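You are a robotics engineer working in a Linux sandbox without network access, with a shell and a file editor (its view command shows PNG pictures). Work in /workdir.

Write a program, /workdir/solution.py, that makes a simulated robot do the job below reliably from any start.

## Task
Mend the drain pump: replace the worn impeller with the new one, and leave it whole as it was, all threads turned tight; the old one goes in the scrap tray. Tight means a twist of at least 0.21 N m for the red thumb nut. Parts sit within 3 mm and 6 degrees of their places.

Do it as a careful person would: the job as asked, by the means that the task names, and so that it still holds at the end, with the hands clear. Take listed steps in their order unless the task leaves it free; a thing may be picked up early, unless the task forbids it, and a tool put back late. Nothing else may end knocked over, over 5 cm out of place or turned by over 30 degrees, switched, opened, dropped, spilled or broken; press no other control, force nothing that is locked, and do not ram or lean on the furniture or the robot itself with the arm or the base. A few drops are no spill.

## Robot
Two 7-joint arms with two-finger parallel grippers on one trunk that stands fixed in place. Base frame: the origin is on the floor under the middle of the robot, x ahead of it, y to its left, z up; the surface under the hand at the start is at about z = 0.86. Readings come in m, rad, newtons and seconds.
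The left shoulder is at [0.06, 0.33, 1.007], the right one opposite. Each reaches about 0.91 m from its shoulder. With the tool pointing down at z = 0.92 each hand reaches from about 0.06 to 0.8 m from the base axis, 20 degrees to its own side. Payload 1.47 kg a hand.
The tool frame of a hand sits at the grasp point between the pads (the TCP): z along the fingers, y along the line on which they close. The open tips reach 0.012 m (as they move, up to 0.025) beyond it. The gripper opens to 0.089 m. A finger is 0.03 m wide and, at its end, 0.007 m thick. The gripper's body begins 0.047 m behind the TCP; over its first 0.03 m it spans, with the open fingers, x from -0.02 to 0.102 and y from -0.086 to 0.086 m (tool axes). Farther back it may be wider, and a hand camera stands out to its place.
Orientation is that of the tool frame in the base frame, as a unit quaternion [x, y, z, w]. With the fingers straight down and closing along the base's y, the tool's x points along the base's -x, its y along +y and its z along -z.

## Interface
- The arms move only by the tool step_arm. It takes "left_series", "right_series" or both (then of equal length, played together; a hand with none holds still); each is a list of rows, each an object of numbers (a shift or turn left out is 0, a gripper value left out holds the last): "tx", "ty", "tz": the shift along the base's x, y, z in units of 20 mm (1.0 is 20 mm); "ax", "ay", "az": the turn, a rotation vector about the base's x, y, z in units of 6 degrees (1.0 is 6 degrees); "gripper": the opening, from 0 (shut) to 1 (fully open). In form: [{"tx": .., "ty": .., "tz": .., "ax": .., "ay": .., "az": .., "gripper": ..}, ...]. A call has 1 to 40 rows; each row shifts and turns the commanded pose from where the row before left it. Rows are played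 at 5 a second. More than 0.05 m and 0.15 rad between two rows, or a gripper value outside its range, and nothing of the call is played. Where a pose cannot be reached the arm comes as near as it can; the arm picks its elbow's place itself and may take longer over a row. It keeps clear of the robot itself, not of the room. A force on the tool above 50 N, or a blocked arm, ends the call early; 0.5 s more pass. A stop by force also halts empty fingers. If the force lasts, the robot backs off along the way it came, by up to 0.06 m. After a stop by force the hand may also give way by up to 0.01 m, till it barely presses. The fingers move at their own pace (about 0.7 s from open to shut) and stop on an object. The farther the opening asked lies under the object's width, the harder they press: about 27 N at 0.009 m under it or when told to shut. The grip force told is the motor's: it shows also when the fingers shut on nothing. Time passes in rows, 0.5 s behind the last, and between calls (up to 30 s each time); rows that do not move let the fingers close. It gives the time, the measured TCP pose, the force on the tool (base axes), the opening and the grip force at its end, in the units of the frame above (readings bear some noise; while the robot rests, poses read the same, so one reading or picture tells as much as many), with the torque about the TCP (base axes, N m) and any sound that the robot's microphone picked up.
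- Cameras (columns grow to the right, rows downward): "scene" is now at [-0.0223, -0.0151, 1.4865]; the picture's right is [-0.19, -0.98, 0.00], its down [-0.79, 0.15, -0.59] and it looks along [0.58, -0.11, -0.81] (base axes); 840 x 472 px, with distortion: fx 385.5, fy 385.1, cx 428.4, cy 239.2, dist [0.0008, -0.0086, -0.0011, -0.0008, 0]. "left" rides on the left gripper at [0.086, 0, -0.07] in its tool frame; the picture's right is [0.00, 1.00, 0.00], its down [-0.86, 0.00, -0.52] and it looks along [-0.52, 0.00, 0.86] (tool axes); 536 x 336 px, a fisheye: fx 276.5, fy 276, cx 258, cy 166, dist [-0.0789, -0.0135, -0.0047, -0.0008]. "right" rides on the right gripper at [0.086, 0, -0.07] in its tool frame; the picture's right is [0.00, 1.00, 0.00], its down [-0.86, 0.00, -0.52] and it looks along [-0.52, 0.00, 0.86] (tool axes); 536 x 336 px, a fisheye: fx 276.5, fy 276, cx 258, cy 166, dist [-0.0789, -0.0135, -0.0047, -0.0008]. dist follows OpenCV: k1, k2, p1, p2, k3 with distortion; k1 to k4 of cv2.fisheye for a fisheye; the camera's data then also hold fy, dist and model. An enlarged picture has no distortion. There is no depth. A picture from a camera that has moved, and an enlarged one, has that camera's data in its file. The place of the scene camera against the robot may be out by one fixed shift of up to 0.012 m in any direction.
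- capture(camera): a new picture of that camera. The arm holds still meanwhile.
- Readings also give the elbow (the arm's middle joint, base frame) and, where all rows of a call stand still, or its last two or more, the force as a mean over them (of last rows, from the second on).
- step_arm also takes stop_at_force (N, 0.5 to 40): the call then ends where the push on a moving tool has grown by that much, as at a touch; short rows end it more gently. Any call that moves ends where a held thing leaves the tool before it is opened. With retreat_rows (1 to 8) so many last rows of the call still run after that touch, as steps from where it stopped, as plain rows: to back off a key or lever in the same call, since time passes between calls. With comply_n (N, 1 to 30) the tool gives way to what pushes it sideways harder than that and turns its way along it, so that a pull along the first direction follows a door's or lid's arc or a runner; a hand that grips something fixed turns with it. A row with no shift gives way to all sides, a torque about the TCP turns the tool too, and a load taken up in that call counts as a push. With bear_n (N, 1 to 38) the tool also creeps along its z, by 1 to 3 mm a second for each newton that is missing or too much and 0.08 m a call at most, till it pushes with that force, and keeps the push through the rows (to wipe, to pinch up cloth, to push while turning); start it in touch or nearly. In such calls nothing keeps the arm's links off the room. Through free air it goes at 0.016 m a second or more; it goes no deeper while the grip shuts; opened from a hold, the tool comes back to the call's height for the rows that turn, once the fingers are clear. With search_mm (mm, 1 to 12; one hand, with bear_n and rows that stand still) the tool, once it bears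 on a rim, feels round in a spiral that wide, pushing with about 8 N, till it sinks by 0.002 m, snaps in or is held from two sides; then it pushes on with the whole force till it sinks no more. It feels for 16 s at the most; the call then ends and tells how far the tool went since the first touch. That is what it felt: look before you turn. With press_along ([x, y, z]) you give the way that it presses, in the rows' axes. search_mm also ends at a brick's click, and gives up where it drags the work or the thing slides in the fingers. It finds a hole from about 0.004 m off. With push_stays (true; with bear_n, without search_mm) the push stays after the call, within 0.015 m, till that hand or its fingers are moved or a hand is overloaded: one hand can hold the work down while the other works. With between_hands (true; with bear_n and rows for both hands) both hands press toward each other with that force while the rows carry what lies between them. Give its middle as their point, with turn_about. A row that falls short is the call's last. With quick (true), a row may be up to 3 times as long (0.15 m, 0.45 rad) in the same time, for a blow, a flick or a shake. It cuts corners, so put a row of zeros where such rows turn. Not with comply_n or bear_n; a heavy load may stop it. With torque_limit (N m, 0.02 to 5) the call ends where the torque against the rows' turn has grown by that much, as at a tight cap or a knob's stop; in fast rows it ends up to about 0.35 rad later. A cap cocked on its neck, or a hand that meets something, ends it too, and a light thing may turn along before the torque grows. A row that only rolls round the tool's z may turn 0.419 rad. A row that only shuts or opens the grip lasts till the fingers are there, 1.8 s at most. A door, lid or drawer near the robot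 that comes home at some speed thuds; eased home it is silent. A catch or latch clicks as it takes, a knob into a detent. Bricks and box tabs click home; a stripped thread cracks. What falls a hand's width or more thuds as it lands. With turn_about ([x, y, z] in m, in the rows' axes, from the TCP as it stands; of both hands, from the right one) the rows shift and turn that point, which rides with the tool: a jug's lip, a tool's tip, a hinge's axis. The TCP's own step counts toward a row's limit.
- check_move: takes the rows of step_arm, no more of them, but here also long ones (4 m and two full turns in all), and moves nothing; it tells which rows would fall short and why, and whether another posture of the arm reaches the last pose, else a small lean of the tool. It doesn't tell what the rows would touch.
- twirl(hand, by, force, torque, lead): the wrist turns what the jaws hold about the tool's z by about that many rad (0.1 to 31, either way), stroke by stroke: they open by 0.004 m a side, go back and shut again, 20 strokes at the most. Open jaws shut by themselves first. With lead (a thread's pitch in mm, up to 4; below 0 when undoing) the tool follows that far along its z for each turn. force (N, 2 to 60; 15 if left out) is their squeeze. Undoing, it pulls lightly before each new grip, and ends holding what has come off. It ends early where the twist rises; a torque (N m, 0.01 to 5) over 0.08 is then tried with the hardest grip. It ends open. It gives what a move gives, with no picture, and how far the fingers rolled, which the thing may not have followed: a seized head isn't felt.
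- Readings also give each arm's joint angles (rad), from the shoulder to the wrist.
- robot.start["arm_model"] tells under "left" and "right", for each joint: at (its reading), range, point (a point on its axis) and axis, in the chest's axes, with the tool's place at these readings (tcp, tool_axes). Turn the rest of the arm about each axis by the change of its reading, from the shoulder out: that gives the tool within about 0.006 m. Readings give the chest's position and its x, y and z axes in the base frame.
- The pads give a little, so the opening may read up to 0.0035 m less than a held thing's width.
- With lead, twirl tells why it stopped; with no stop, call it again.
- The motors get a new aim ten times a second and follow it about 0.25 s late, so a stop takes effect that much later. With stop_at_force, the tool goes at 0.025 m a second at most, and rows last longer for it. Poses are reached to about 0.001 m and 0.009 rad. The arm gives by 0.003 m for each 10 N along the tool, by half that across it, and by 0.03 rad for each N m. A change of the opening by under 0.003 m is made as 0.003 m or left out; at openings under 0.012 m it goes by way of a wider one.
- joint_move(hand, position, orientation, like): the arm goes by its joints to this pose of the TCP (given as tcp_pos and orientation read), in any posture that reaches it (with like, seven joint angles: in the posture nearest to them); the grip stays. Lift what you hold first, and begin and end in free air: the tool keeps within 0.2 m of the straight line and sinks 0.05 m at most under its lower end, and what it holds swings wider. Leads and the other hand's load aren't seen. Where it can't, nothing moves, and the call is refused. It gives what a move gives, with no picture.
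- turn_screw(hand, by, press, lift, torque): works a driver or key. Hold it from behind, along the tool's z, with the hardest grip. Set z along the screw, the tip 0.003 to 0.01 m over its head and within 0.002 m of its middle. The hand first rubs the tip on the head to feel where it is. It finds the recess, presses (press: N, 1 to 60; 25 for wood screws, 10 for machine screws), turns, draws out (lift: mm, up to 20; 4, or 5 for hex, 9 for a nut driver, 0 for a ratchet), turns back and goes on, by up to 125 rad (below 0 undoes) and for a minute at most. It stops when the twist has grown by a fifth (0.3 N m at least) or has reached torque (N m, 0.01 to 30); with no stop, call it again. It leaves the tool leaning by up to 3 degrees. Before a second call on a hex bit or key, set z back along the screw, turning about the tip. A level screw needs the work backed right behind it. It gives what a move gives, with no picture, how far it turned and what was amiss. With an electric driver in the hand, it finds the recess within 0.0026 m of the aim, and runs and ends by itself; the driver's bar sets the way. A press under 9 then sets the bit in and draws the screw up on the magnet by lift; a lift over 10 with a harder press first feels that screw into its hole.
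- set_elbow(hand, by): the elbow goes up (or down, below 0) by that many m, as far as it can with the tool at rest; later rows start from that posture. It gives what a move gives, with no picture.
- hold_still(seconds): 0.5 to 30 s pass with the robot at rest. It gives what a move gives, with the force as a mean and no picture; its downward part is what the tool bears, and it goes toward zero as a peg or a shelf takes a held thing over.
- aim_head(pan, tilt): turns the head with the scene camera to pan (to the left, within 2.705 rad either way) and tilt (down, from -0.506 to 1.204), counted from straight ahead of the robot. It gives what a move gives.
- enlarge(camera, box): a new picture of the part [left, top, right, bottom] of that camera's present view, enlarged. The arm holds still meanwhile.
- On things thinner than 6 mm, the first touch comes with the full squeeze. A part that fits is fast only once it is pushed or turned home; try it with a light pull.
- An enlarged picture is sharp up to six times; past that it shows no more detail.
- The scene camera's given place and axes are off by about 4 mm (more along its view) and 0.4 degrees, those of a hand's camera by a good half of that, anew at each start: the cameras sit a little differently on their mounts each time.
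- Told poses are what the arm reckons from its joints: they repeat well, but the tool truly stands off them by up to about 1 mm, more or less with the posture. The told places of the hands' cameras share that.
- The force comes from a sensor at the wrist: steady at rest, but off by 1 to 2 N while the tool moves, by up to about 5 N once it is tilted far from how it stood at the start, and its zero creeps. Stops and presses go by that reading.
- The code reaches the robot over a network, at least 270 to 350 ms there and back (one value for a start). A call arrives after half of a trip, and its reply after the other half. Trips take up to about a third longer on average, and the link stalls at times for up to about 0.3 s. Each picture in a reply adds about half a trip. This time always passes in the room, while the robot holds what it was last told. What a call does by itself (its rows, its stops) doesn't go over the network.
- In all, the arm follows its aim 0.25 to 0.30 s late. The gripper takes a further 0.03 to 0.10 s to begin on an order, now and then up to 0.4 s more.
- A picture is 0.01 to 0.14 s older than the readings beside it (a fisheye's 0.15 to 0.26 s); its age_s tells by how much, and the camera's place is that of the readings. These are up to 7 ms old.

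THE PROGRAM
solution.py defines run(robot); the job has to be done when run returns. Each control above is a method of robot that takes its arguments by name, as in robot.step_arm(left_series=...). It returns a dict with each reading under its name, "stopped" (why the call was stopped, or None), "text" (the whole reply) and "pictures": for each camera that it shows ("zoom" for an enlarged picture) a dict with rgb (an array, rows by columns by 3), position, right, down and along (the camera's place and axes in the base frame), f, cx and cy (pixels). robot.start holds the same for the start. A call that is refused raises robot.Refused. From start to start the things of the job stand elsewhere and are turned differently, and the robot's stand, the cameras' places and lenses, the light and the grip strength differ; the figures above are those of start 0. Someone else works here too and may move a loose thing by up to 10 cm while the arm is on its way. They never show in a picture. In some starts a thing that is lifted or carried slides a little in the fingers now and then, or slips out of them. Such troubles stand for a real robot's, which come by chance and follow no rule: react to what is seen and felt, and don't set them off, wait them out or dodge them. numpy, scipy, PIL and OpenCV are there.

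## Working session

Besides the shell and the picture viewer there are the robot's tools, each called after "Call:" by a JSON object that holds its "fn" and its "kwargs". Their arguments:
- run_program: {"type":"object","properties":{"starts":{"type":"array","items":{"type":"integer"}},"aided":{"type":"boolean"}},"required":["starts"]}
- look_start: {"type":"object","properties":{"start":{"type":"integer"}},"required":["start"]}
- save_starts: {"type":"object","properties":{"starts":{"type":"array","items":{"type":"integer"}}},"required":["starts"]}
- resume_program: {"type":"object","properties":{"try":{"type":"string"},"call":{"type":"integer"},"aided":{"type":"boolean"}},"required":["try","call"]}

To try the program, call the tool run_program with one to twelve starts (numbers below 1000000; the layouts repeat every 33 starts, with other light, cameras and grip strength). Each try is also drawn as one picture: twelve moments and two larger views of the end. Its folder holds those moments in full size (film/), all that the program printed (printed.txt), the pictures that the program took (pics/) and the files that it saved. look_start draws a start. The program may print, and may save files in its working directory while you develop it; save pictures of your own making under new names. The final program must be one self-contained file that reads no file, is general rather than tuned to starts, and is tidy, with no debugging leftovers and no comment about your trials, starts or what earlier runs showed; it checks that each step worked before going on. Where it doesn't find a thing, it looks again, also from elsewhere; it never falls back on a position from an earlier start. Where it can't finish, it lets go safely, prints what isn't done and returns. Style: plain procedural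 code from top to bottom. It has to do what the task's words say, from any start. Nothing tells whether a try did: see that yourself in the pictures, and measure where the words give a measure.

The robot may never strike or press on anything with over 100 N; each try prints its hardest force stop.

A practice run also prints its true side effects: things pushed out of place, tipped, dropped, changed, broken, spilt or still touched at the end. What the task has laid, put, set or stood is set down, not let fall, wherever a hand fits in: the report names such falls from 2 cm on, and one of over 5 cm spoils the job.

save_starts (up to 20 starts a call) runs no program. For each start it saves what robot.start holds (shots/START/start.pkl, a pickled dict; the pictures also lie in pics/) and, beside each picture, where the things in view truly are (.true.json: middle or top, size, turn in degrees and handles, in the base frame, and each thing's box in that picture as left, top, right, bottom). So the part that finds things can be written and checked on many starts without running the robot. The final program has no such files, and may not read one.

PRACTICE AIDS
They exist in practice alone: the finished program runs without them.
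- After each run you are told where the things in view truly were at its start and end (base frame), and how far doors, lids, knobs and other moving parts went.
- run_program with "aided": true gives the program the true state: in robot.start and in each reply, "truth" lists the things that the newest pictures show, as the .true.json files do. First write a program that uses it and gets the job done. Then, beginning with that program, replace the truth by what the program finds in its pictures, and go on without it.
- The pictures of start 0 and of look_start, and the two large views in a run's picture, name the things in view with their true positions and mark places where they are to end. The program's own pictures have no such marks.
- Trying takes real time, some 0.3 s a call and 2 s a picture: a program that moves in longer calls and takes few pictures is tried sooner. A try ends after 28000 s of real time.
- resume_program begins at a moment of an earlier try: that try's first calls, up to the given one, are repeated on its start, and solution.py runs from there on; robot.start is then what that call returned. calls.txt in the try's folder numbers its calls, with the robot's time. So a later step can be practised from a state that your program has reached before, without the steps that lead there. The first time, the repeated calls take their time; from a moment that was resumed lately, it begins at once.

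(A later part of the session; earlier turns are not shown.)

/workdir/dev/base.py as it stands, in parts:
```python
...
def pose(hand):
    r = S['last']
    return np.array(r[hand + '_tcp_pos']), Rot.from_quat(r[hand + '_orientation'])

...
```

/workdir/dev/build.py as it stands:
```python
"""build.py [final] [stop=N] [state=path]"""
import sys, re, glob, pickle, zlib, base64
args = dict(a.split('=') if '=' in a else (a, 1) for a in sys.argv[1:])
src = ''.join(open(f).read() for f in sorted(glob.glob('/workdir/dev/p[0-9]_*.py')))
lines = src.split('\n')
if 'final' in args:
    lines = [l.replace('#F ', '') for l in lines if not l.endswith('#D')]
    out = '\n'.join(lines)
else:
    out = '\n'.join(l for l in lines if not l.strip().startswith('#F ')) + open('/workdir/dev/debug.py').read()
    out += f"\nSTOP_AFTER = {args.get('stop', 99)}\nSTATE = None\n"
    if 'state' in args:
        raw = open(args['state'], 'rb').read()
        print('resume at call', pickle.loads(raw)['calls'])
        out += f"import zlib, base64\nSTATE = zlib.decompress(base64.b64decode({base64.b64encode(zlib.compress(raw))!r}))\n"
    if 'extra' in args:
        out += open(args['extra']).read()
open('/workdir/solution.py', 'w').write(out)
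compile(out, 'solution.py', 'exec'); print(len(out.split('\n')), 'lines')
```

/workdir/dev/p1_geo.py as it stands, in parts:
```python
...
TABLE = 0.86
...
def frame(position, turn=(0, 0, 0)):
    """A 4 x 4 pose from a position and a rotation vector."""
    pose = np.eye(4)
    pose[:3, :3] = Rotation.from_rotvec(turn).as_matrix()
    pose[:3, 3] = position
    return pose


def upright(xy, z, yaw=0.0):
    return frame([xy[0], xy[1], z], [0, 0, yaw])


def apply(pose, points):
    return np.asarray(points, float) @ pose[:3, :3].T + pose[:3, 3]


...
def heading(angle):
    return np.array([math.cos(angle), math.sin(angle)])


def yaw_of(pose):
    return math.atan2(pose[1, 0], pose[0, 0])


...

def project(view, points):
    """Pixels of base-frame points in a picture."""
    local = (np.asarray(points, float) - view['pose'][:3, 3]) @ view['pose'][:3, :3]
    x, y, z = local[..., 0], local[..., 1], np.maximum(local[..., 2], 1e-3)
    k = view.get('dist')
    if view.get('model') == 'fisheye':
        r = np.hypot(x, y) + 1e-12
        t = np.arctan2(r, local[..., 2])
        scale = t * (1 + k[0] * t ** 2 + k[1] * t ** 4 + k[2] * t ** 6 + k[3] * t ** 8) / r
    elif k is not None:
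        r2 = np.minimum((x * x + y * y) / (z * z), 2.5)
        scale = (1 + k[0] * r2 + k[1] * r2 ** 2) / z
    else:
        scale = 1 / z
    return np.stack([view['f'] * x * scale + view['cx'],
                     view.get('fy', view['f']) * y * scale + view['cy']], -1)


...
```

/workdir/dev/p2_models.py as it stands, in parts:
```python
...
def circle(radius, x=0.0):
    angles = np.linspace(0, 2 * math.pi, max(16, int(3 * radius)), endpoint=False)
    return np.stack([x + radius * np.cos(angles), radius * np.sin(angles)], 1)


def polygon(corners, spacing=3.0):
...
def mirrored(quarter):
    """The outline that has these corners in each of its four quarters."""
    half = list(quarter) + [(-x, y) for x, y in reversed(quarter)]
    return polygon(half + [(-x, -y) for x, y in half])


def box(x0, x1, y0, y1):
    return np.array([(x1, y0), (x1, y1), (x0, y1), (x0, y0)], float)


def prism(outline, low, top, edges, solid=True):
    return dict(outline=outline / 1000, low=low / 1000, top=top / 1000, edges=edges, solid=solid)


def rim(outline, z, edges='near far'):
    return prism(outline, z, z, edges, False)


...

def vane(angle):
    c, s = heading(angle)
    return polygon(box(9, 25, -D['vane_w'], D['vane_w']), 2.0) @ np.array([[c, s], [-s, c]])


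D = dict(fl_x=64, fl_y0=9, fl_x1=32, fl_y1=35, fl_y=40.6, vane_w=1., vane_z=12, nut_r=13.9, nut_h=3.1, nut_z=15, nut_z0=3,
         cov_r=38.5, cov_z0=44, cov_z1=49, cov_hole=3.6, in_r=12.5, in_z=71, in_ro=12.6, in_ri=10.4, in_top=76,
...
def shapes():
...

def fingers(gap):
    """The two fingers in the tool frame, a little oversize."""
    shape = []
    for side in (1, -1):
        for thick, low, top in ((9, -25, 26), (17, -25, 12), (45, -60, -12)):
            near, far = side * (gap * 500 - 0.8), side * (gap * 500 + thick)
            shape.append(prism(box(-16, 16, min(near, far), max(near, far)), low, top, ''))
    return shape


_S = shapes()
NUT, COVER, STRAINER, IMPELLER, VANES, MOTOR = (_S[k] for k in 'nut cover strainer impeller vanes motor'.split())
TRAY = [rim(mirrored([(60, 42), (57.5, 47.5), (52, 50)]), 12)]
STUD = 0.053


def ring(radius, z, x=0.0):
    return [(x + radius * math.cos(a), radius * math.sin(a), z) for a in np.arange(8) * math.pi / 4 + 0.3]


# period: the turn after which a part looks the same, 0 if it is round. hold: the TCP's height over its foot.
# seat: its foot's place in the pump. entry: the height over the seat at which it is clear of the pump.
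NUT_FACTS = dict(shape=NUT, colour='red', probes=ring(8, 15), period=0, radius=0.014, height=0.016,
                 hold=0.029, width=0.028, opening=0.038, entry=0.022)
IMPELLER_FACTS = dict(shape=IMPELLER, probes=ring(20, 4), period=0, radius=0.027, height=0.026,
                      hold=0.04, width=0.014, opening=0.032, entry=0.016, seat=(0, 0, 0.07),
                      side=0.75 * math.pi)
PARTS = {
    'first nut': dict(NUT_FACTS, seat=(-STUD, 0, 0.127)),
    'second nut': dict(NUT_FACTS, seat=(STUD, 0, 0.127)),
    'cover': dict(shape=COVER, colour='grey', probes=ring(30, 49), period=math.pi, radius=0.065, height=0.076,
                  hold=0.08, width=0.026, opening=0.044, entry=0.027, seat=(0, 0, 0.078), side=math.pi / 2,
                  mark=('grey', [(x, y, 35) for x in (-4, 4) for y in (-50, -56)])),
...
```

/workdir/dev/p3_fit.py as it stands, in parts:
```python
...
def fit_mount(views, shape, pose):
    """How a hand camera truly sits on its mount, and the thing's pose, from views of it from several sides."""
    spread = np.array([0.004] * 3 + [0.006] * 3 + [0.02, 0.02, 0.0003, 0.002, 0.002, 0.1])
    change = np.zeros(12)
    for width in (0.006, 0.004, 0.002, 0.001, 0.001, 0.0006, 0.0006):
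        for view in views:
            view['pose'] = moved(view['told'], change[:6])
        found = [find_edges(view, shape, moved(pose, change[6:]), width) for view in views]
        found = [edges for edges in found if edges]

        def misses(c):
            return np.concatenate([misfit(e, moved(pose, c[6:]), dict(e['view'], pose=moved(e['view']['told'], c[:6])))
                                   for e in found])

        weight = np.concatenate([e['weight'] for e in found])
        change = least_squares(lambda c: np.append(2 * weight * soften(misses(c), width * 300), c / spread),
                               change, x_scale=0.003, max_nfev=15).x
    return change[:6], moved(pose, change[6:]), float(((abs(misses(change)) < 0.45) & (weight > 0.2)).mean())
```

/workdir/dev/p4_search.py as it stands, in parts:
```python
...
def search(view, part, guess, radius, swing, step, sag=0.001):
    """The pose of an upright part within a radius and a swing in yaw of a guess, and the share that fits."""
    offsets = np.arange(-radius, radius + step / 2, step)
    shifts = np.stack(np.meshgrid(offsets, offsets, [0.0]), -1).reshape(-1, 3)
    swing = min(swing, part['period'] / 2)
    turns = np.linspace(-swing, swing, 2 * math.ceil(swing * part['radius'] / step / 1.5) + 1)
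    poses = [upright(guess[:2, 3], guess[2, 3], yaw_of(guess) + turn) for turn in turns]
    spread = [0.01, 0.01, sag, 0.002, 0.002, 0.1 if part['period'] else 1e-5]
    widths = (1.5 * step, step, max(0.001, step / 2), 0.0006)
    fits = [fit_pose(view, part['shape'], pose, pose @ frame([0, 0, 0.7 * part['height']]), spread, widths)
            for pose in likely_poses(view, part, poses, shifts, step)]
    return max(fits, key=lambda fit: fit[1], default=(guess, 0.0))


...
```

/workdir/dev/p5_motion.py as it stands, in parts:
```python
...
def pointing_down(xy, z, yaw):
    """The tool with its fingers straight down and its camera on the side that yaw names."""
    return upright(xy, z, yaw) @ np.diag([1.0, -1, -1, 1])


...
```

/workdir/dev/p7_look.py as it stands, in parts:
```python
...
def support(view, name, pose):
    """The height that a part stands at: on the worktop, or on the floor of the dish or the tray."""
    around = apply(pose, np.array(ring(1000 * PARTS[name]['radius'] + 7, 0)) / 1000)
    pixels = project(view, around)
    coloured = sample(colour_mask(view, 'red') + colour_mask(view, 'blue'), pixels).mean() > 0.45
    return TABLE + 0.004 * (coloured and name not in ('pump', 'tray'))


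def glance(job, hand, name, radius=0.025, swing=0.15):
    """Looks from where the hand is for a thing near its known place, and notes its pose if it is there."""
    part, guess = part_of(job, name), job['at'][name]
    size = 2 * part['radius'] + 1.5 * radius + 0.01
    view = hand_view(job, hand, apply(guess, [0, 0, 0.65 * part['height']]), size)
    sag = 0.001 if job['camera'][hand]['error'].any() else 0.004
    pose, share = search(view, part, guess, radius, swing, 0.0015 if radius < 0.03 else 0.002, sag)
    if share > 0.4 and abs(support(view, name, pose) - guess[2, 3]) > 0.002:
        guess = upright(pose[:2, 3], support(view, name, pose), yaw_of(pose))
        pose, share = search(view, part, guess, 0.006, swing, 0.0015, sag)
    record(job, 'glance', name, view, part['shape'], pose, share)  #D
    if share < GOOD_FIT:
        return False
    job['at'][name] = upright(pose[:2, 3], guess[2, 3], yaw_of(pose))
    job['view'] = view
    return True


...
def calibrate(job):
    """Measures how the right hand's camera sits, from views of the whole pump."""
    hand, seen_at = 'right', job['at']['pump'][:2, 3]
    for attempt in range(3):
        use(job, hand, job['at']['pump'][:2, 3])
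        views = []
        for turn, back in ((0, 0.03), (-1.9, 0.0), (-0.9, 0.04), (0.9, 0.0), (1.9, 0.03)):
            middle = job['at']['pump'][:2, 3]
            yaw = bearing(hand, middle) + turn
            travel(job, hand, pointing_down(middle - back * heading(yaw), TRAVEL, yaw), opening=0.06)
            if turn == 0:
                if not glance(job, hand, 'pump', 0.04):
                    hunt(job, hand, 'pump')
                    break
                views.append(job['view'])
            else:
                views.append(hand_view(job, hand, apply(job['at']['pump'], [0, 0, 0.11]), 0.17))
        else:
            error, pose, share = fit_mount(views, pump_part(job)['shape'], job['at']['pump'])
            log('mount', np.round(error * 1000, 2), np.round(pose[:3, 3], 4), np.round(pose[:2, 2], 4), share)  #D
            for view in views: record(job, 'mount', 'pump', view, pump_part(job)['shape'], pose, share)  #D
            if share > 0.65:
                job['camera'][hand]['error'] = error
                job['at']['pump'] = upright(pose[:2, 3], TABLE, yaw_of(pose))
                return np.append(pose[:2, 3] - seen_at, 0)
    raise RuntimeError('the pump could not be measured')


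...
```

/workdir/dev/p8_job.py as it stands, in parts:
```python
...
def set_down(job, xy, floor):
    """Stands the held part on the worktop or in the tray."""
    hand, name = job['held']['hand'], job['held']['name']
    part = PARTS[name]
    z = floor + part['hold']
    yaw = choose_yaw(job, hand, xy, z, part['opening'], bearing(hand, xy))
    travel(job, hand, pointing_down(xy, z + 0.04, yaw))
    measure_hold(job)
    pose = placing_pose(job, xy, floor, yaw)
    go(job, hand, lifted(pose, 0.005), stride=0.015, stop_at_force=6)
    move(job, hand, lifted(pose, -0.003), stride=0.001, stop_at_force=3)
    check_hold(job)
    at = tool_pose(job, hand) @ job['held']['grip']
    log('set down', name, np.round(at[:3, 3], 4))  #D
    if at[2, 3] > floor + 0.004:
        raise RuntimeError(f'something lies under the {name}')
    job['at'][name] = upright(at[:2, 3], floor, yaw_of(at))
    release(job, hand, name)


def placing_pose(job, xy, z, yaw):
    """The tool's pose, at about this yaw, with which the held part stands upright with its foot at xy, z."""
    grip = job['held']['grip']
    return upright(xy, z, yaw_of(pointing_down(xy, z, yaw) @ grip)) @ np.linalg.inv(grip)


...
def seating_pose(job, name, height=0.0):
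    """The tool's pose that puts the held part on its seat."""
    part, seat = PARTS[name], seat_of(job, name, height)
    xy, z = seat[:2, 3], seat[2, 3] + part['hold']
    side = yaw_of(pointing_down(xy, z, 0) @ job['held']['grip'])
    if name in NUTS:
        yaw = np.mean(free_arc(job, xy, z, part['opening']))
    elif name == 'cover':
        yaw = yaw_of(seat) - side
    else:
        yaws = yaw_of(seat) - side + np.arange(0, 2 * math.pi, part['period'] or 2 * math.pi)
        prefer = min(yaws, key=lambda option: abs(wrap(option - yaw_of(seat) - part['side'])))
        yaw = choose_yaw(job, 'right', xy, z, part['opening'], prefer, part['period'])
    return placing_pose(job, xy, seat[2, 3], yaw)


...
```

```bash
cd /workdir; cp -r dev dev_old1; python - <<'EOF'
import re
s = open('dev/p2_models.py').read()
a = s.index("def vane(angle):"); b = s.index("def fingers(gap):")
s = s[:a] + '''def vane(angle):
    c, s = heading(angle)
    return polygon(box(9, 25, -1, 1), 2.0) @ np.array([[c, s], [-s, c]])


''' + s[b:]
a = s.index("_S = shapes()"); b = s.index("def ring(radius")
s = s[:a] + s[b:]
a = s.index("# period: the turn")
s = s[:a] + '''STUD = 0.053
FLANGE = mirrored([(63.9, 9.9), (32.2, 35.2), (25, 39.3), (17, 40.9)])
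NUT = [prism(circle(13.93), 5.85, 14.9, 'far foot'), rim(circle(13.24), 16, 'near'), rim(circle(3), 16)]
COVER = [prism(circle(38.7), 0, 44, 'foot'), prism(box(-11, 11, -61, -30), 12, 34, ''), prism(FLANGE, 44, 48.6, 'near far'),
         rim(circle(3.95, 53), 48.6), rim(circle(3.95, -53), 48.6),
         prism(circle(12.5), 48.6, 76, ''), rim(circle(13), 76), rim(circle(10.25), 76)]
STRAINER = [prism(circle(33.4), 0, 6, 'foot'), prism(circle(31.1), 6, 31.8, 'near far'),
            prism(circle(8.05), 31.8, 44.5, 'sides'), rim(circle(6.5), 46)]
IMPELLER = [prism(circle(27.1), 0, 3, 'near far foot'), prism(circle(6.95), 3, 24.5, 'far'), rim(circle(5.5), 26, 'near')]
VANES = [rim(vane(k * math.pi / 3), 10) for k in range(6)]
MOTOR = [prism(mirrored([(79.9, 54.9)]), 0, 6, 'near far'), prism(box(-22, 22, -24, 48), 5, 45, ''),
         prism(FLANGE, 64, 68.4, 'near far'), rim(circle(38.6), 77.8), rim(circle(33.85), 77.8), rim(circle(2), 85),
         prism(circle(2.95, 53), 70, 147, 'sides'), rim(circle(2, 53), 148),
         prism(circle(2.95, -53), 70, 147, 'sides'), rim(circle(2, -53), 148)]
TRAY = [rim(mirrored([(60, 42), (57.5, 47.5), (52, 50)]), 12)]

''' + s[a:]
s = s.replace("hold=0.029, width=0.028", "hold=0.029, width=0.028")
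s = s.replace("hold=0.04, width=0.014", "hold=0.037, width=0.014").replace("hold=0.08, width=0.026", "hold=0.077, width=0.026")
open('dev/p2_models.py','w').write(s)

s = open('dev/p3_fit.py').read()
s = s.replace("[0.02, 0.02, 0.0003, 0.002, 0.002, 0.1]", "[0.02, 0.02, 0.0005, 0.005, 0.005, 0.1]")
open('dev/p3_fit.py','w').write(s)
EOF
cat dev/rec.py; cat dev/maps.py; cat tmp/summ2.py | head -40; ls runs | tail -12; python tmp/summ2.py
```

```text
from vt import *
import pickle
def records(d):
    out=[]
    with open(f'/workdir/runs/{d}/rec.pkl','rb') as f:
        while True:
            try: r=pickle.load(f)
            except EOFError: break
            v=dict(r['view']); v['rgb']=cv2.imdecode(r['jpg'],1)[...,::-1].copy()
            v['soft']=cv2.GaussianBlur(np.sqrt(v['rgb'].astype(np.float32)+12),(0,0),.8); r['view']=v; r['run']=d; out.append(r)
    return out
if __name__=='__main__':
    # rec.py cols scale run:n,n,n ... (n with r = raw)
    ims=[]; k=float(sys.argv[2])
    for a in sys.argv[3:]:
        d,ns=a.split(':'); R={r['n']:r for r in records(d)}
        for n in ns.split(','):
            r=R[int(n.rstrip('r'))]
            if n.endswith('r'):
                im=cv2.resize(r['view']['rgb'][...,::-1],None,fx=k,fy=k,interpolation=cv2.INTER_CUBIC); N=int(536*k); c=np.zeros((N,N,3),np.uint8); c[:im.shape[0],:im.shape[1]]=im[:N,:N]; ims.append(c)
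            else: ims.append(draw(r['view'],r['shape'],r['pose'],k,f"{d} {n} {r['tag']} {r['name']} {r['share']:.2f}"))
    mont(ims,int(sys.argv[1]))
from vt import *
import pickle
for f in ('p5_motion','p6_space','p7_look'): exec(open(f'/workdir/dev/{f}.py').read())
def chart(job,spots={}):
    b=np.array(job['bare'],float); t=np.array(job['tall'],float)
    im=np.zeros(b.shape+(3,),np.uint8); im[b>0]=(90,130,170); im[t==0]=(0,0,160)
    R=reaches('right',GRID[...,:2],1.1); L=reaches('left',GRID[...,:2],1.1)
    im[R^ndimage.binary_erosion(R)]=(0,255,0); im[L^ndimage.binary_erosion(L)]=(255,100,0)
    im=cv2.resize(im[::-1,::-1],None,fx=2,fy=2,interpolation=cv2.INTER_NEAREST)
    px=lambda p:(int((.7-p[1])/CELL*2),int((.9-p[0])/CELL*2))
    for n,p in job['at'].items(): cv2.circle(im,px(p[:2,3]),int(PARTS[n]['radius']/CELL*2),(255,255,255),1)
    for n,p in spots.items(): cv2.circle(im,px(p),int(PARTS[n]['radius']/CELL*2),(0,255,255),2)
    return im
if __name__=='__main__':
    ims=[]
    for d in sys.argv[1:]:
        job=pickle.load(open(f'/workdir/runs/{d}/state3.pkl','rb'))['job']
        sc=cv2.imread(sorted(glob.glob(f'/workdir/runs/{d}/pics/*scene.png'))[1]); sc=cv2.resize(sc,(712,400))
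        ims.append(np.hstack([chart(job,job['spots']),sc]))
    cv2.imwrite('/workdir/tmp/a.png',np.vstack(ims))
import json,pickle,glob,numpy as np
for s in range(33):
    seen={}
    for c in ['scene','left','right']:
        for t in json.load(open(f'shots/{s}/pics/000_{c}.true.json'))['things']:
            seen[t['name']]=t
    print(s,' | '.join(f"{n[:6]} {seen[n]['centre'][0]:.3f} {seen[n]['centre'][1]:.3f} z{seen[n]['foot_top_z'][0]:.3f} {seen[n]['yaw']:.0f}" if n in seen else '-' for n in ['drain pump motor','new impeller','scrap tray','pump leaflet']))
017_start30
018_start1
018_start4
019_start0
019_start1
019_start19
019_start2
019_start23
019_start25
019_start30
019_start4
020_start1
0 drain  0.362 -0.203 z0.860 -119 | new im 0.326 0.132 z0.864 96 | scrap  0.439 -0.034 z0.860 179 | pump l 0.345 -0.576 z0.860 -92
1 drain  0.385 -0.021 z0.860 -98 | new im 0.402 0.239 z0.864 100 | scrap  0.535 0.210 z0.860 90 | pump l 0.439 -0.392 z0.860 -89
2 drain  0.546 -0.078 z0.860 -64 | new im 0.448 0.188 z0.864 112 | scrap  0.585 0.160 z0.860 90 | pump l 0.515 -0.490 z0.860 -89
3 drain  0.392 -0.143 z0.860 -98 | new im 0.350 0.062 z0.864 84 | scrap  0.485 0.160 z0.860 90 | pump l 0.386 -0.511 z0.860 -90
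4 drain  0.386 -0.179 z0.860 -77 | new im 0.308 0.022 z0.864 84 | scrap  0.435 0.060 z0.860 90 | -
5 drain  0.465 -0.065 z0.860 -121 | new im 0.397 0.138 z0.864 100 | scrap  0.535 0.110 z0.860 90 | pump l 0.421 -0.516 z0.860 -92
6 drain  0.425 -0.068 z0.860 -83 | new im 0.308 0.202 z0.864 84 | scrap  0.435 0.160 z0.860 90 | -
7 drain  0.470 -0.068 z0.860 -81 | new im 0.379 0.128 z0.864 83 | scrap  0.535 0.110 z0.860 90 | pump l 0.432 -0.505 z0.860 -87
8 drain  0.445 -0.111 z0.860 -126 | new im 0.391 0.132 z0.864 84 | scrap  0.535 0.110 z0.860 90 | pump l 0.457 -0.523 z0.860 -88
9 drain  0.353 -0.018 z0.860 -91 | new im 0.348 0.191 z0.864 104 | scrap  0.485 0.160 z0.860 90 | -
10 drain  0.409 -0.096 z0.860 -137 | new im 0.354 0.118 z0.864 89 | scrap  0.485 0.160 z0.860 90 | pump l 0.416 -0.487 z0.860 -90
11 drain  0.424 -0.023 z0.860 -84 | new im 0.309 0.170 z0.864 87 | scrap  0.435 0.210 z0.860 90 | -
12 drain  0.523 -0.169 z0.860 -80 | new im 0.394 0.041 z0.864 88 | scrap  0.535 0.060 z0.860 90 | -
13 drain  0.459 -0.028 z0.860 -77 | new im 0.355 0.154 z0.864 95 | scrap  0.485 0.210 z0.860 90 | pump l 0.408 -0.390 z0.860 -95
14 drain  0.374 -0.167 z0.860 -78 | new im 0.283 0.096 z0.864 100 | scrap  0.435 0.160 z0.860 90 | pump l 0.356 -0.504 z0.860 -95
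15 drain  0.545 -0.082 z0.860 -131 | new im 0.453 0.144 z0.864 101 | scrap  0.585 0.160 z0.860 90 | pump l 0.500 -0.498 z0.860 -83
16 drain  0.406 -0.114 z0.860 -39 | new im 0.340 0.137 z0.864 95 | scrap  0.485 0.110 z0.860 90 | pump l 0.404 -0.467 z0.860 -94
17 drain  0.478 0.030 z0.860 -77 | new im 0.381 0.233 z0.864 85 | - | -
18 drain  0.472 -0.019 z0.860 -86 | new im 0.408 0.148 z0.864 93 | scrap  0.535 0.160 z0.860 90 | pump l 0.450 -0.432 z0.860 -93
19 drain  0.548 -0.065 z0.860 -84 | new im 0.557 0.281 z0.864 99 | scrap  0.586 0.120 z0.860 82 | pump l 0.501 -0.406 z0.860 -89
20 drain  0.367 -0.077 z0.860 -132 | new im 0.347 0.117 z0.864 107 | scrap  0.485 0.110 z0.860 90 | -
21 drain  0.455 -0.147 z0.860 -87 | new im 0.463 0.096 z0.864 92 | scrap  0.585 0.060 z0.860 90 | pump l 0.501 -0.552 z0.860 -86
22 drain  0.411 -0.184 z0.860 -112 | new im 0.358 0.143 z0.864 91 | scrap  0.431 -0.019 z0.860 -1 | pump l 0.335 -0.608 z0.860 -88
23 drain  0.347 -0.166 z0.860 -88 | new im 0.354 0.110 z0.864 105 | scrap  0.489 -0.056 z0.860 -79 | pump l 0.391 -0.571 z0.860 -95
24 drain  0.459 -0.056 z0.860 -124 | new im 0.399 0.251 z0.864 87 | scrap  0.535 0.210 z0.860 90 | pump l 0.439 -0.400 z0.860 -83
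25 drain  0.321 -0.067 z0.860 -75 | new im 0.295 0.155 z0.864 104 | scrap  0.435 0.160 z0.860 90 | -
26 drain  0.350 -0.191 z0.860 -140 | new im 0.296 0.034 z0.864 65 | scrap  0.435 0.010 z0.860 90 | pump l 0.342 -0.585 z0.860 -82
27 drain  0.424 -0.147 z0.860 -107 | new im 0.300 0.067 z0.864 92 | scrap  0.435 0.110 z0.860 90 | -
28 drain  0.469 -0.139 z0.860 -97 | new im 0.349 0.042 z0.864 103 | scrap  0.485 0.060 z0.860 90 | -
29 drain  0.395 -0.058 z0.860 -93 | new im 0.358 0.181 z0.864 84 | scrap  0.485 0.160 z0.860 90 | pump l 0.404 -0.510 z0.860 -95
30 drain  0.412 -0.240 z0.860 -45 | new im 0.344 0.100 z0.864 100 | scrap  0.485 0.060 z0.860 90 | -
31 drain  0.438 -0.040 z0.860 -55 | new im 0.380 0.135 z0.864 99 | scrap  0.535 0.160 z0.860 90 | -
32 drain  0.443 -0.144 z0.860 -80 | new im 0.402 0.220 z0.864 83 | scrap  0.480 0.066 z0.860 78 | pump l 0.370 -0.528 z0.860 -91
```

```bash
cd /workdir; python - <<'EOF'
def sub(f, a, b):
    s = open(f).read(); assert s.count(a) == 1, (f, a, s.count(a)); open(f, 'w').write(s.replace(a, b))
sub('dev/p1_geo.py', '''def project(view, points):''', '''def turned_to(pose, yaw):
    """A pose turned about its own z till it has this yaw."""
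    return pose @ upright([0, 0], 0, yaw - yaw_of(pose))


def project(view, points):''')
sub('dev/p4_search.py', "poses = [upright(guess[:2, 3], guess[2, 3], yaw_of(guess) + turn) for turn in turns]", "poses = [turned_to(guess, yaw_of(guess) + turn) for turn in turns]")
sub('dev/p7_look.py', """    job['at'][name] = upright(pose[:2, 3], guess[2, 3], yaw_of(pose))
    job['view'] = view""", """    middle = [0, 0, 0.7 * part['height']]
    shift = (apply(pose, middle) - apply(guess, middle)) * [1, 1, 0]
    job['at'][name] = frame(shift) @ turned_to(guess, yaw_of(pose))
    job['view'] = view""")
sub('dev/p7_look.py', "job['at']['pump'] = upright(pose[:2, 3], TABLE, yaw_of(pose))", "job['at']['pump'] = pose")
sub('dev/p7_look.py', "    if share > 0.4 and abs(support(view, name, pose) - guess[2, 3]) > 0.002:", "    if share > 0.4 and abs(support(view, name, pose) - guess[2, 3]) > 0.003:")
sub('dev/p8_job.py', "    pose = placing_pose(job, xy, floor, yaw)", "    pose = placing_pose(job, upright(xy, floor), yaw)")
sub('dev/p8_job.py', '''def placing_pose(job, xy, z, yaw):
    """The tool's pose, at about this yaw, with which the held part stands upright with its foot at xy, z."""
    grip = job['held']['grip']
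    return upright(xy, z, yaw_of(pointing_down(xy, z, yaw) @ grip)) @ np.linalg.inv(grip)''', '''def placing_pose(job, foot, yaw):
    """The tool's pose, at about this yaw, with which the held part stands on the frame foot."""
    grip = job['held']['grip']
    return turned_to(foot, yaw_of(pointing_down([0, 0], 0, yaw) @ grip)) @ np.linalg.inv(grip)''')
sub('dev/p8_job.py', "return placing_pose(job, xy, seat[2, 3], yaw)", "return placing_pose(job, seat, yaw)")
EOF
python dev/build.py
```

```text
1339 lines
```

Call:
{"fn": "run_program", "kwargs": {"starts": [4,0,25,30], "aided": true}}

```text
start 4: the program ran to its end; ended at 964 s after 438 calls; force stops 0; side effects: none; picture: runs/021_start4/film.png
truly, at the start (base frame, m): drain pump motor middle [0.386, -0.179, 0.934], turned -77.0 degrees; new impeller middle [0.308, 0.022, 0.877], turned 84.0 degrees; pump cover middle [0.375, -0.181, 0.976], turned -77.0 degrees; red thumb nut middle [0.374, -0.127, 0.995], turned -77.0 degrees; red thumb nut middle [0.397, -0.231, 0.995], turned -77.0 degrees; drain scrap top [0.435, 0.06, 0.864], turned 90.0 degrees; scrap tray middle [0.435, 0.06, 0.866], turned 90.0 degrees; spares dish middle [0.308, 0.022, 0.866], turned 84.0 degrees; silver bangle middle [0.55, 0.09, 0.864], turned 90.0 degrees; button back middle [0.529, -0.021, 0.862], turned 90.0 degrees; button back middle [0.518, -0.066, 0.862], turned 90.0 degrees; folded glasses middle [0.55, 0.23, 0.881], turned -100.0 degrees; cloth button shell middle [0.588, -0.002, 0.862], turned 90.0 degrees; cloth button shell middle [0.572, -0.048, 0.862], turned 90.0 degrees; button press ram middle [0.73, -0.12, 1.123], slid to -0.0 (shut 0.0, open 0.092); button back middle [0.547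, -0.099, 0.862], turned 90.0 degrees
truly, at the end (base frame, m): drain pump motor middle [0.385, -0.179, 0.934], turned -78.0 degrees; new impeller middle [0.384, -0.179, 0.943], turned 103.0 degrees; pump cover middle [0.374, -0.181, 0.977], turned -78.0 degrees; red thumb nut middle [0.374, -0.127, 0.995], turned -68.0 degrees; red thumb nut middle [0.659, -0.285, 0.868], turned -175.0 degrees; worn impeller middle [0.435, 0.06, 0.877], turned -129.0 degrees; drain scrap top [0.435, 0.06, 0.864], turned 90.0 degrees; pump leaflet middle [0.351, -0.558, 0.993], turned -88.0 degrees; ironing press dial middle [0.469, 0.56, 0.893], turned to 0.0 degrees (shut 0.0, open 150.0)
truly, parts that move: button press ram slides from 0 (shut) to 92 (open) mm: -0 at the start, -0 to -0 on the way, -0 at the end; ironing press dial turns from 0 (shut) to 150 (open) degrees: 0 at the start, 0 to 0 on the way, 0 at the end; bobbin winder power switch turns from 0 (shut) to 50 (open) degrees: -0 at the start, -0 to -0 on the way, -0 at the end; winder spindle turns from 0 (shut) to 360 (open) degrees: -0 at the start, -0 to -0 on the way, -0 at the end; ultrasonic cleaner start button slides from 0 (shut) to 3 (open) mm: -0 at the start, -0 to -0 on the way, -0 at the end
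screw on the first nut: the first nut does not get tight
screw on the first nut: the first nut does not get tight
screw on the first nut: the first nut does not get tight
screw on the first nut: the first nut does not get tight
Not done: screw on the first nut; screw on the second nut; tighten the nuts

start 0: the program ran to its end; ended at 954 s after 429 calls; force stops 0; side effects: none; picture: runs/021_start0/film.png
truly, at the start (base frame, m): drain pump motor middle [0.362, -0.203, 0.934], turned -119.0 degrees; new impeller middle [0.326, 0.132, 0.877], turned 96.0 degrees; pump cover middle [0.352, -0.198, 0.976], turned -119.0 degrees; red thumb nut middle [0.387, -0.157, 0.995], turned -119.0 degrees; red thumb nut middle [0.336, -0.249, 0.995], turned -119.0 degrees; drain scrap top [0.439, -0.034, 0.864], turned 179.0 degrees; pump leaflet middle [0.345, -0.576, 0.993], turned -92.0 degrees; scrap tray middle [0.439, -0.034, 0.866], turned 179.0 degrees; spares dish middle [0.326, 0.132, 0.866], turned 96.0 degrees; button back middle [0.518, -0.016, 0.862], turned 90.0 degrees; measuring jug middle [0.58, -0.56, 0.932], turned -120.0 degrees; button back middle [0.529, 0.029, 0.862], turned 90.0 degrees; red thread spool middle [0.58, -0.33, 0.885], turned 90.0 degrees; button press ram middle [0.73, -0.07, 1.123], slid to -0.0 (shut 0.0, open 0.092); button back middle [0.526, -0.106, 0.862], turned 90.0 degrees; red thread spool middle [0.595, -0.375, 0.885], turned 90.0 degrees
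truly, at the end (base frame, m): drain pump motor middle [0.361, -0.203, 0.934], turned -119.0 degrees; new impeller middle [0.362, -0.203, 0.943], turned 55.0 degrees; pump cover middle [0.352, -0.197, 0.977], turned -119.0 degrees; red thumb nut middle [0.387, -0.157, 0.995], turned -129.0 degrees; red thumb nut middle [0.316, -0.003, 0.868], turned -103.0 degrees; worn impeller middle [0.439, -0.033, 0.877], turned -137.0 degrees; drain scrap top [0.439, -0.034, 0.864], turned 179.0 degrees; pump leaflet middle [0.345, -0.576, 0.993], turned -92.0 degrees; ironing press dial middle [0.47, 0.61, 0.893], turned to 0.0 degrees (shut 0.0, open 150.0); measuring jug middle [0.58, -0.56, 0.932], turned -120.0 degrees
truly, parts that move: button press ram slides from 0 (shut) to 92 (open) mm: -0 at the start, -0 to -0 on the way, -0 at the end; ironing press dial turns from 0 (shut) to 150 (open) degrees: 0 at the start, 0 to 0 on the way, 0 at the end; bobbin winder power switch turns from 0 (shut) to 50 (open) degrees: -0 at the start, -0 to -0 on the way, -0 at the end; ultrasonic cleaner start button slides from 0 (shut) to 3 (open) mm: -0 at the start, -0 to -0 on the way, -0 at the end; winder spindle turns from 0 (shut) to 360 (open) degrees: -0 at the start, -0 to -0 on the way, -0 at the end
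screw on the first nut: the first nut does not get tight
screw on the first nut: the first nut does not get tight
screw on the first nut: the first nut does not get tight
screw on the first nut: the first nut does not get tight
Not done: screw on the first nut; screw on the second nut; tighten the nuts

start 25: the program ran to its end; ended at 1594 s after 782 calls; force stops 0; side effects: none; picture: runs/021_start25/film.png
truly, at the start (base frame, m): drain pump motor middle [0.321, -0.067, 0.934], turned -75.0 degrees; new impeller middle [0.295, 0.155, 0.877], turned 104.0 degrees; pump cover middle [0.311, -0.07, 0.976], turned -75.0 degrees; red thumb nut middle [0.307, -0.016, 0.995], turned -75.0 degrees; red thumb nut middle [0.335, -0.118, 0.995], turned -75.0 degrees; drain scrap top [0.435, 0.16, 0.864], turned 90.0 degrees; button back middle [0.526, -0.056, 0.862], turned 90.0 degrees; empty bobbin middle [0.59, -0.15, 0.866], turned 90.0 degrees; red thread spool middle [0.58, -0.28, 0.885], turned 90.0 degrees; button press ram middle [0.73, -0.02, 1.123], slid to -0.0 (shut 0.0, open 0.092); empty bobbin middle [0.59, -0.185, 0.866], turned 90.0 degrees; spares dish middle [0.295, 0.155, 0.866], turned 104.0 degrees; empty bobbin middle [0.59, -0.22, 0.866], turned 90.0 degrees; scrap tray middle [0.435, 0.16, 0.866], turned 90.0 degrees; button back middle [0.547, 0.001, 0.862], turned 90.0 degrees; button back middle [0.518, 0.034, 0.862], turned 90.0 degrees
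truly, at the end (base frame, m): drain pump motor middle [0.322, -0.067, 0.934], turned -76.0 degrees; new impeller middle [0.322, -0.067, 0.943], turned 99.0 degrees; pump cover middle [0.312, -0.07, 0.976], turned -76.0 degrees; red thumb nut middle [0.309, -0.016, 0.995], turned -45.0 degrees; red thumb nut middle [0.335, -0.119, 0.995], turned -6.0 degrees; worn impeller middle [0.435, 0.161, 0.877], turned -122.0 degrees; drain scrap top [0.435, 0.16, 0.864], turned 90.0 degrees; ironing press dial middle [0.469, 0.66, 0.893], turned to 0.0 degrees (shut 0.0, open 150.0); measuring jug middle [0.58, -0.51, 0.932], turned -120.0 degrees
truly, parts that move: button press ram slides from 0 (shut) to 92 (open) mm: -0 at the start, -0 to -0 on the way, -0 at the end; ironing press dial turns from 0 (shut) to 150 (open) degrees: 0 at the start, 0 to 0 on the way, 0 at the end; bobbin winder power switch turns from 0 (shut) to 50 (open) degrees: -0 at the start, -0 to -0 on the way, -0 at the end; thread drawer slides from 0 (shut) to 504 (open) mm: 0 at the start, 0 to 0 on the way, 0 at the end
screw on the first nut: the first nut does not get tight
screw on the second nut: the second nut does not get tight
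screw on the second nut: the second nut does not get tight
screw on the second nut: the second nut does not get tight
tighten the nuts: the second nut does not get tight
tighten the nuts: the second nut does not get tight
tighten the nuts: the second nut does not get tight
tighten the nuts: the second nut does not get tight
Not done: tighten the nuts

start 30: the program ran to its end; ended at 981 s after 456 calls; force stops 0; side effects: none; picture: runs/021_start30/film.png
truly, at the start (base frame, m): drain pump motor middle [0.412, -0.24, 0.934], turned -45.0 degrees; new impeller middle [0.344, 0.1, 0.877], turned 100.0 degrees; pump cover middle [0.404, -0.248, 0.976], turned -45.0 degrees; red thumb nut middle [0.374, -0.202, 0.995], turned -45.0 degrees; red thumb nut middle [0.449, -0.278, 0.995], turned -45.0 degrees; drain scrap top [0.485, 0.06, 0.864], turned 90.0 degrees; scrap tray middle [0.485, 0.06, 0.866], turned 90.0 degrees; spares dish middle [0.344, 0.1, 0.866], turned 100.0 degrees; button back middle [0.568, -0.066, 0.862], turned 90.0 degrees; button back middle [0.579, -0.021, 0.862], turned 90.0 degrees; button back middle [0.597, -0.099, 0.862], turned 90.0 degrees; silver bangle middle [0.6, 0.09, 0.864], turned 90.0 degrees; cloth button shell middle [0.622, -0.048, 0.862], turned 90.0 degrees; button back middle [0.576, -0.156, 0.862], turned 90.0 degrees; cloth button shell middle [0.638, -0.002, 0.862], turned 90.0 degrees; button press ram middle [0.78, -0.12, 1.123], slid to -0.0 (shut 0.0, open 0.092)
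truly, at the end (base frame, m): drain pump motor middle [0.411, -0.24, 0.934], turned -45.0 degrees; new impeller middle [0.412, -0.24, 0.943], turned 136.0 degrees; pump cover middle [0.403, -0.247, 0.978], turned -45.0 degrees; red thumb nut middle [0.374, -0.202, 0.995], turned -74.0 degrees; red thumb nut middle [0.308, -0.124, 0.868], turned -62.0 degrees; worn impeller middle [0.484, 0.061, 0.877], turned -132.0 degrees; drain scrap top [0.485, 0.06, 0.864], turned 90.0 degrees; pump leaflet middle [0.375, -0.577, 0.993], turned -91.0 degrees; ironing press dial middle [0.519, 0.56, 0.893], turned to 0.0 degrees (shut 0.0, open 150.0)
truly, parts that move: button press ram slides from 0 (shut) to 92 (open) mm: -0 at the start, -0 to -0 on the way, -0 at the end; ironing press dial turns from 0 (shut) to 150 (open) degrees: 0 at the start, 0 to 0 on the way, 0 at the end; ultrasonic cleaner start button slides from 0 (shut) to 3 (open) mm: -0 at the start, -0 to -0 on the way, -0 at the end
screw on the first nut: the first nut does not get tight
screw on the first nut: the first nut does not get tight
screw on the first nut: the first nut does not get tight
screw on the first nut: the first nut does not get tight
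Not done: screw on the first nut; screw on the second nut; tighten the nuts
```

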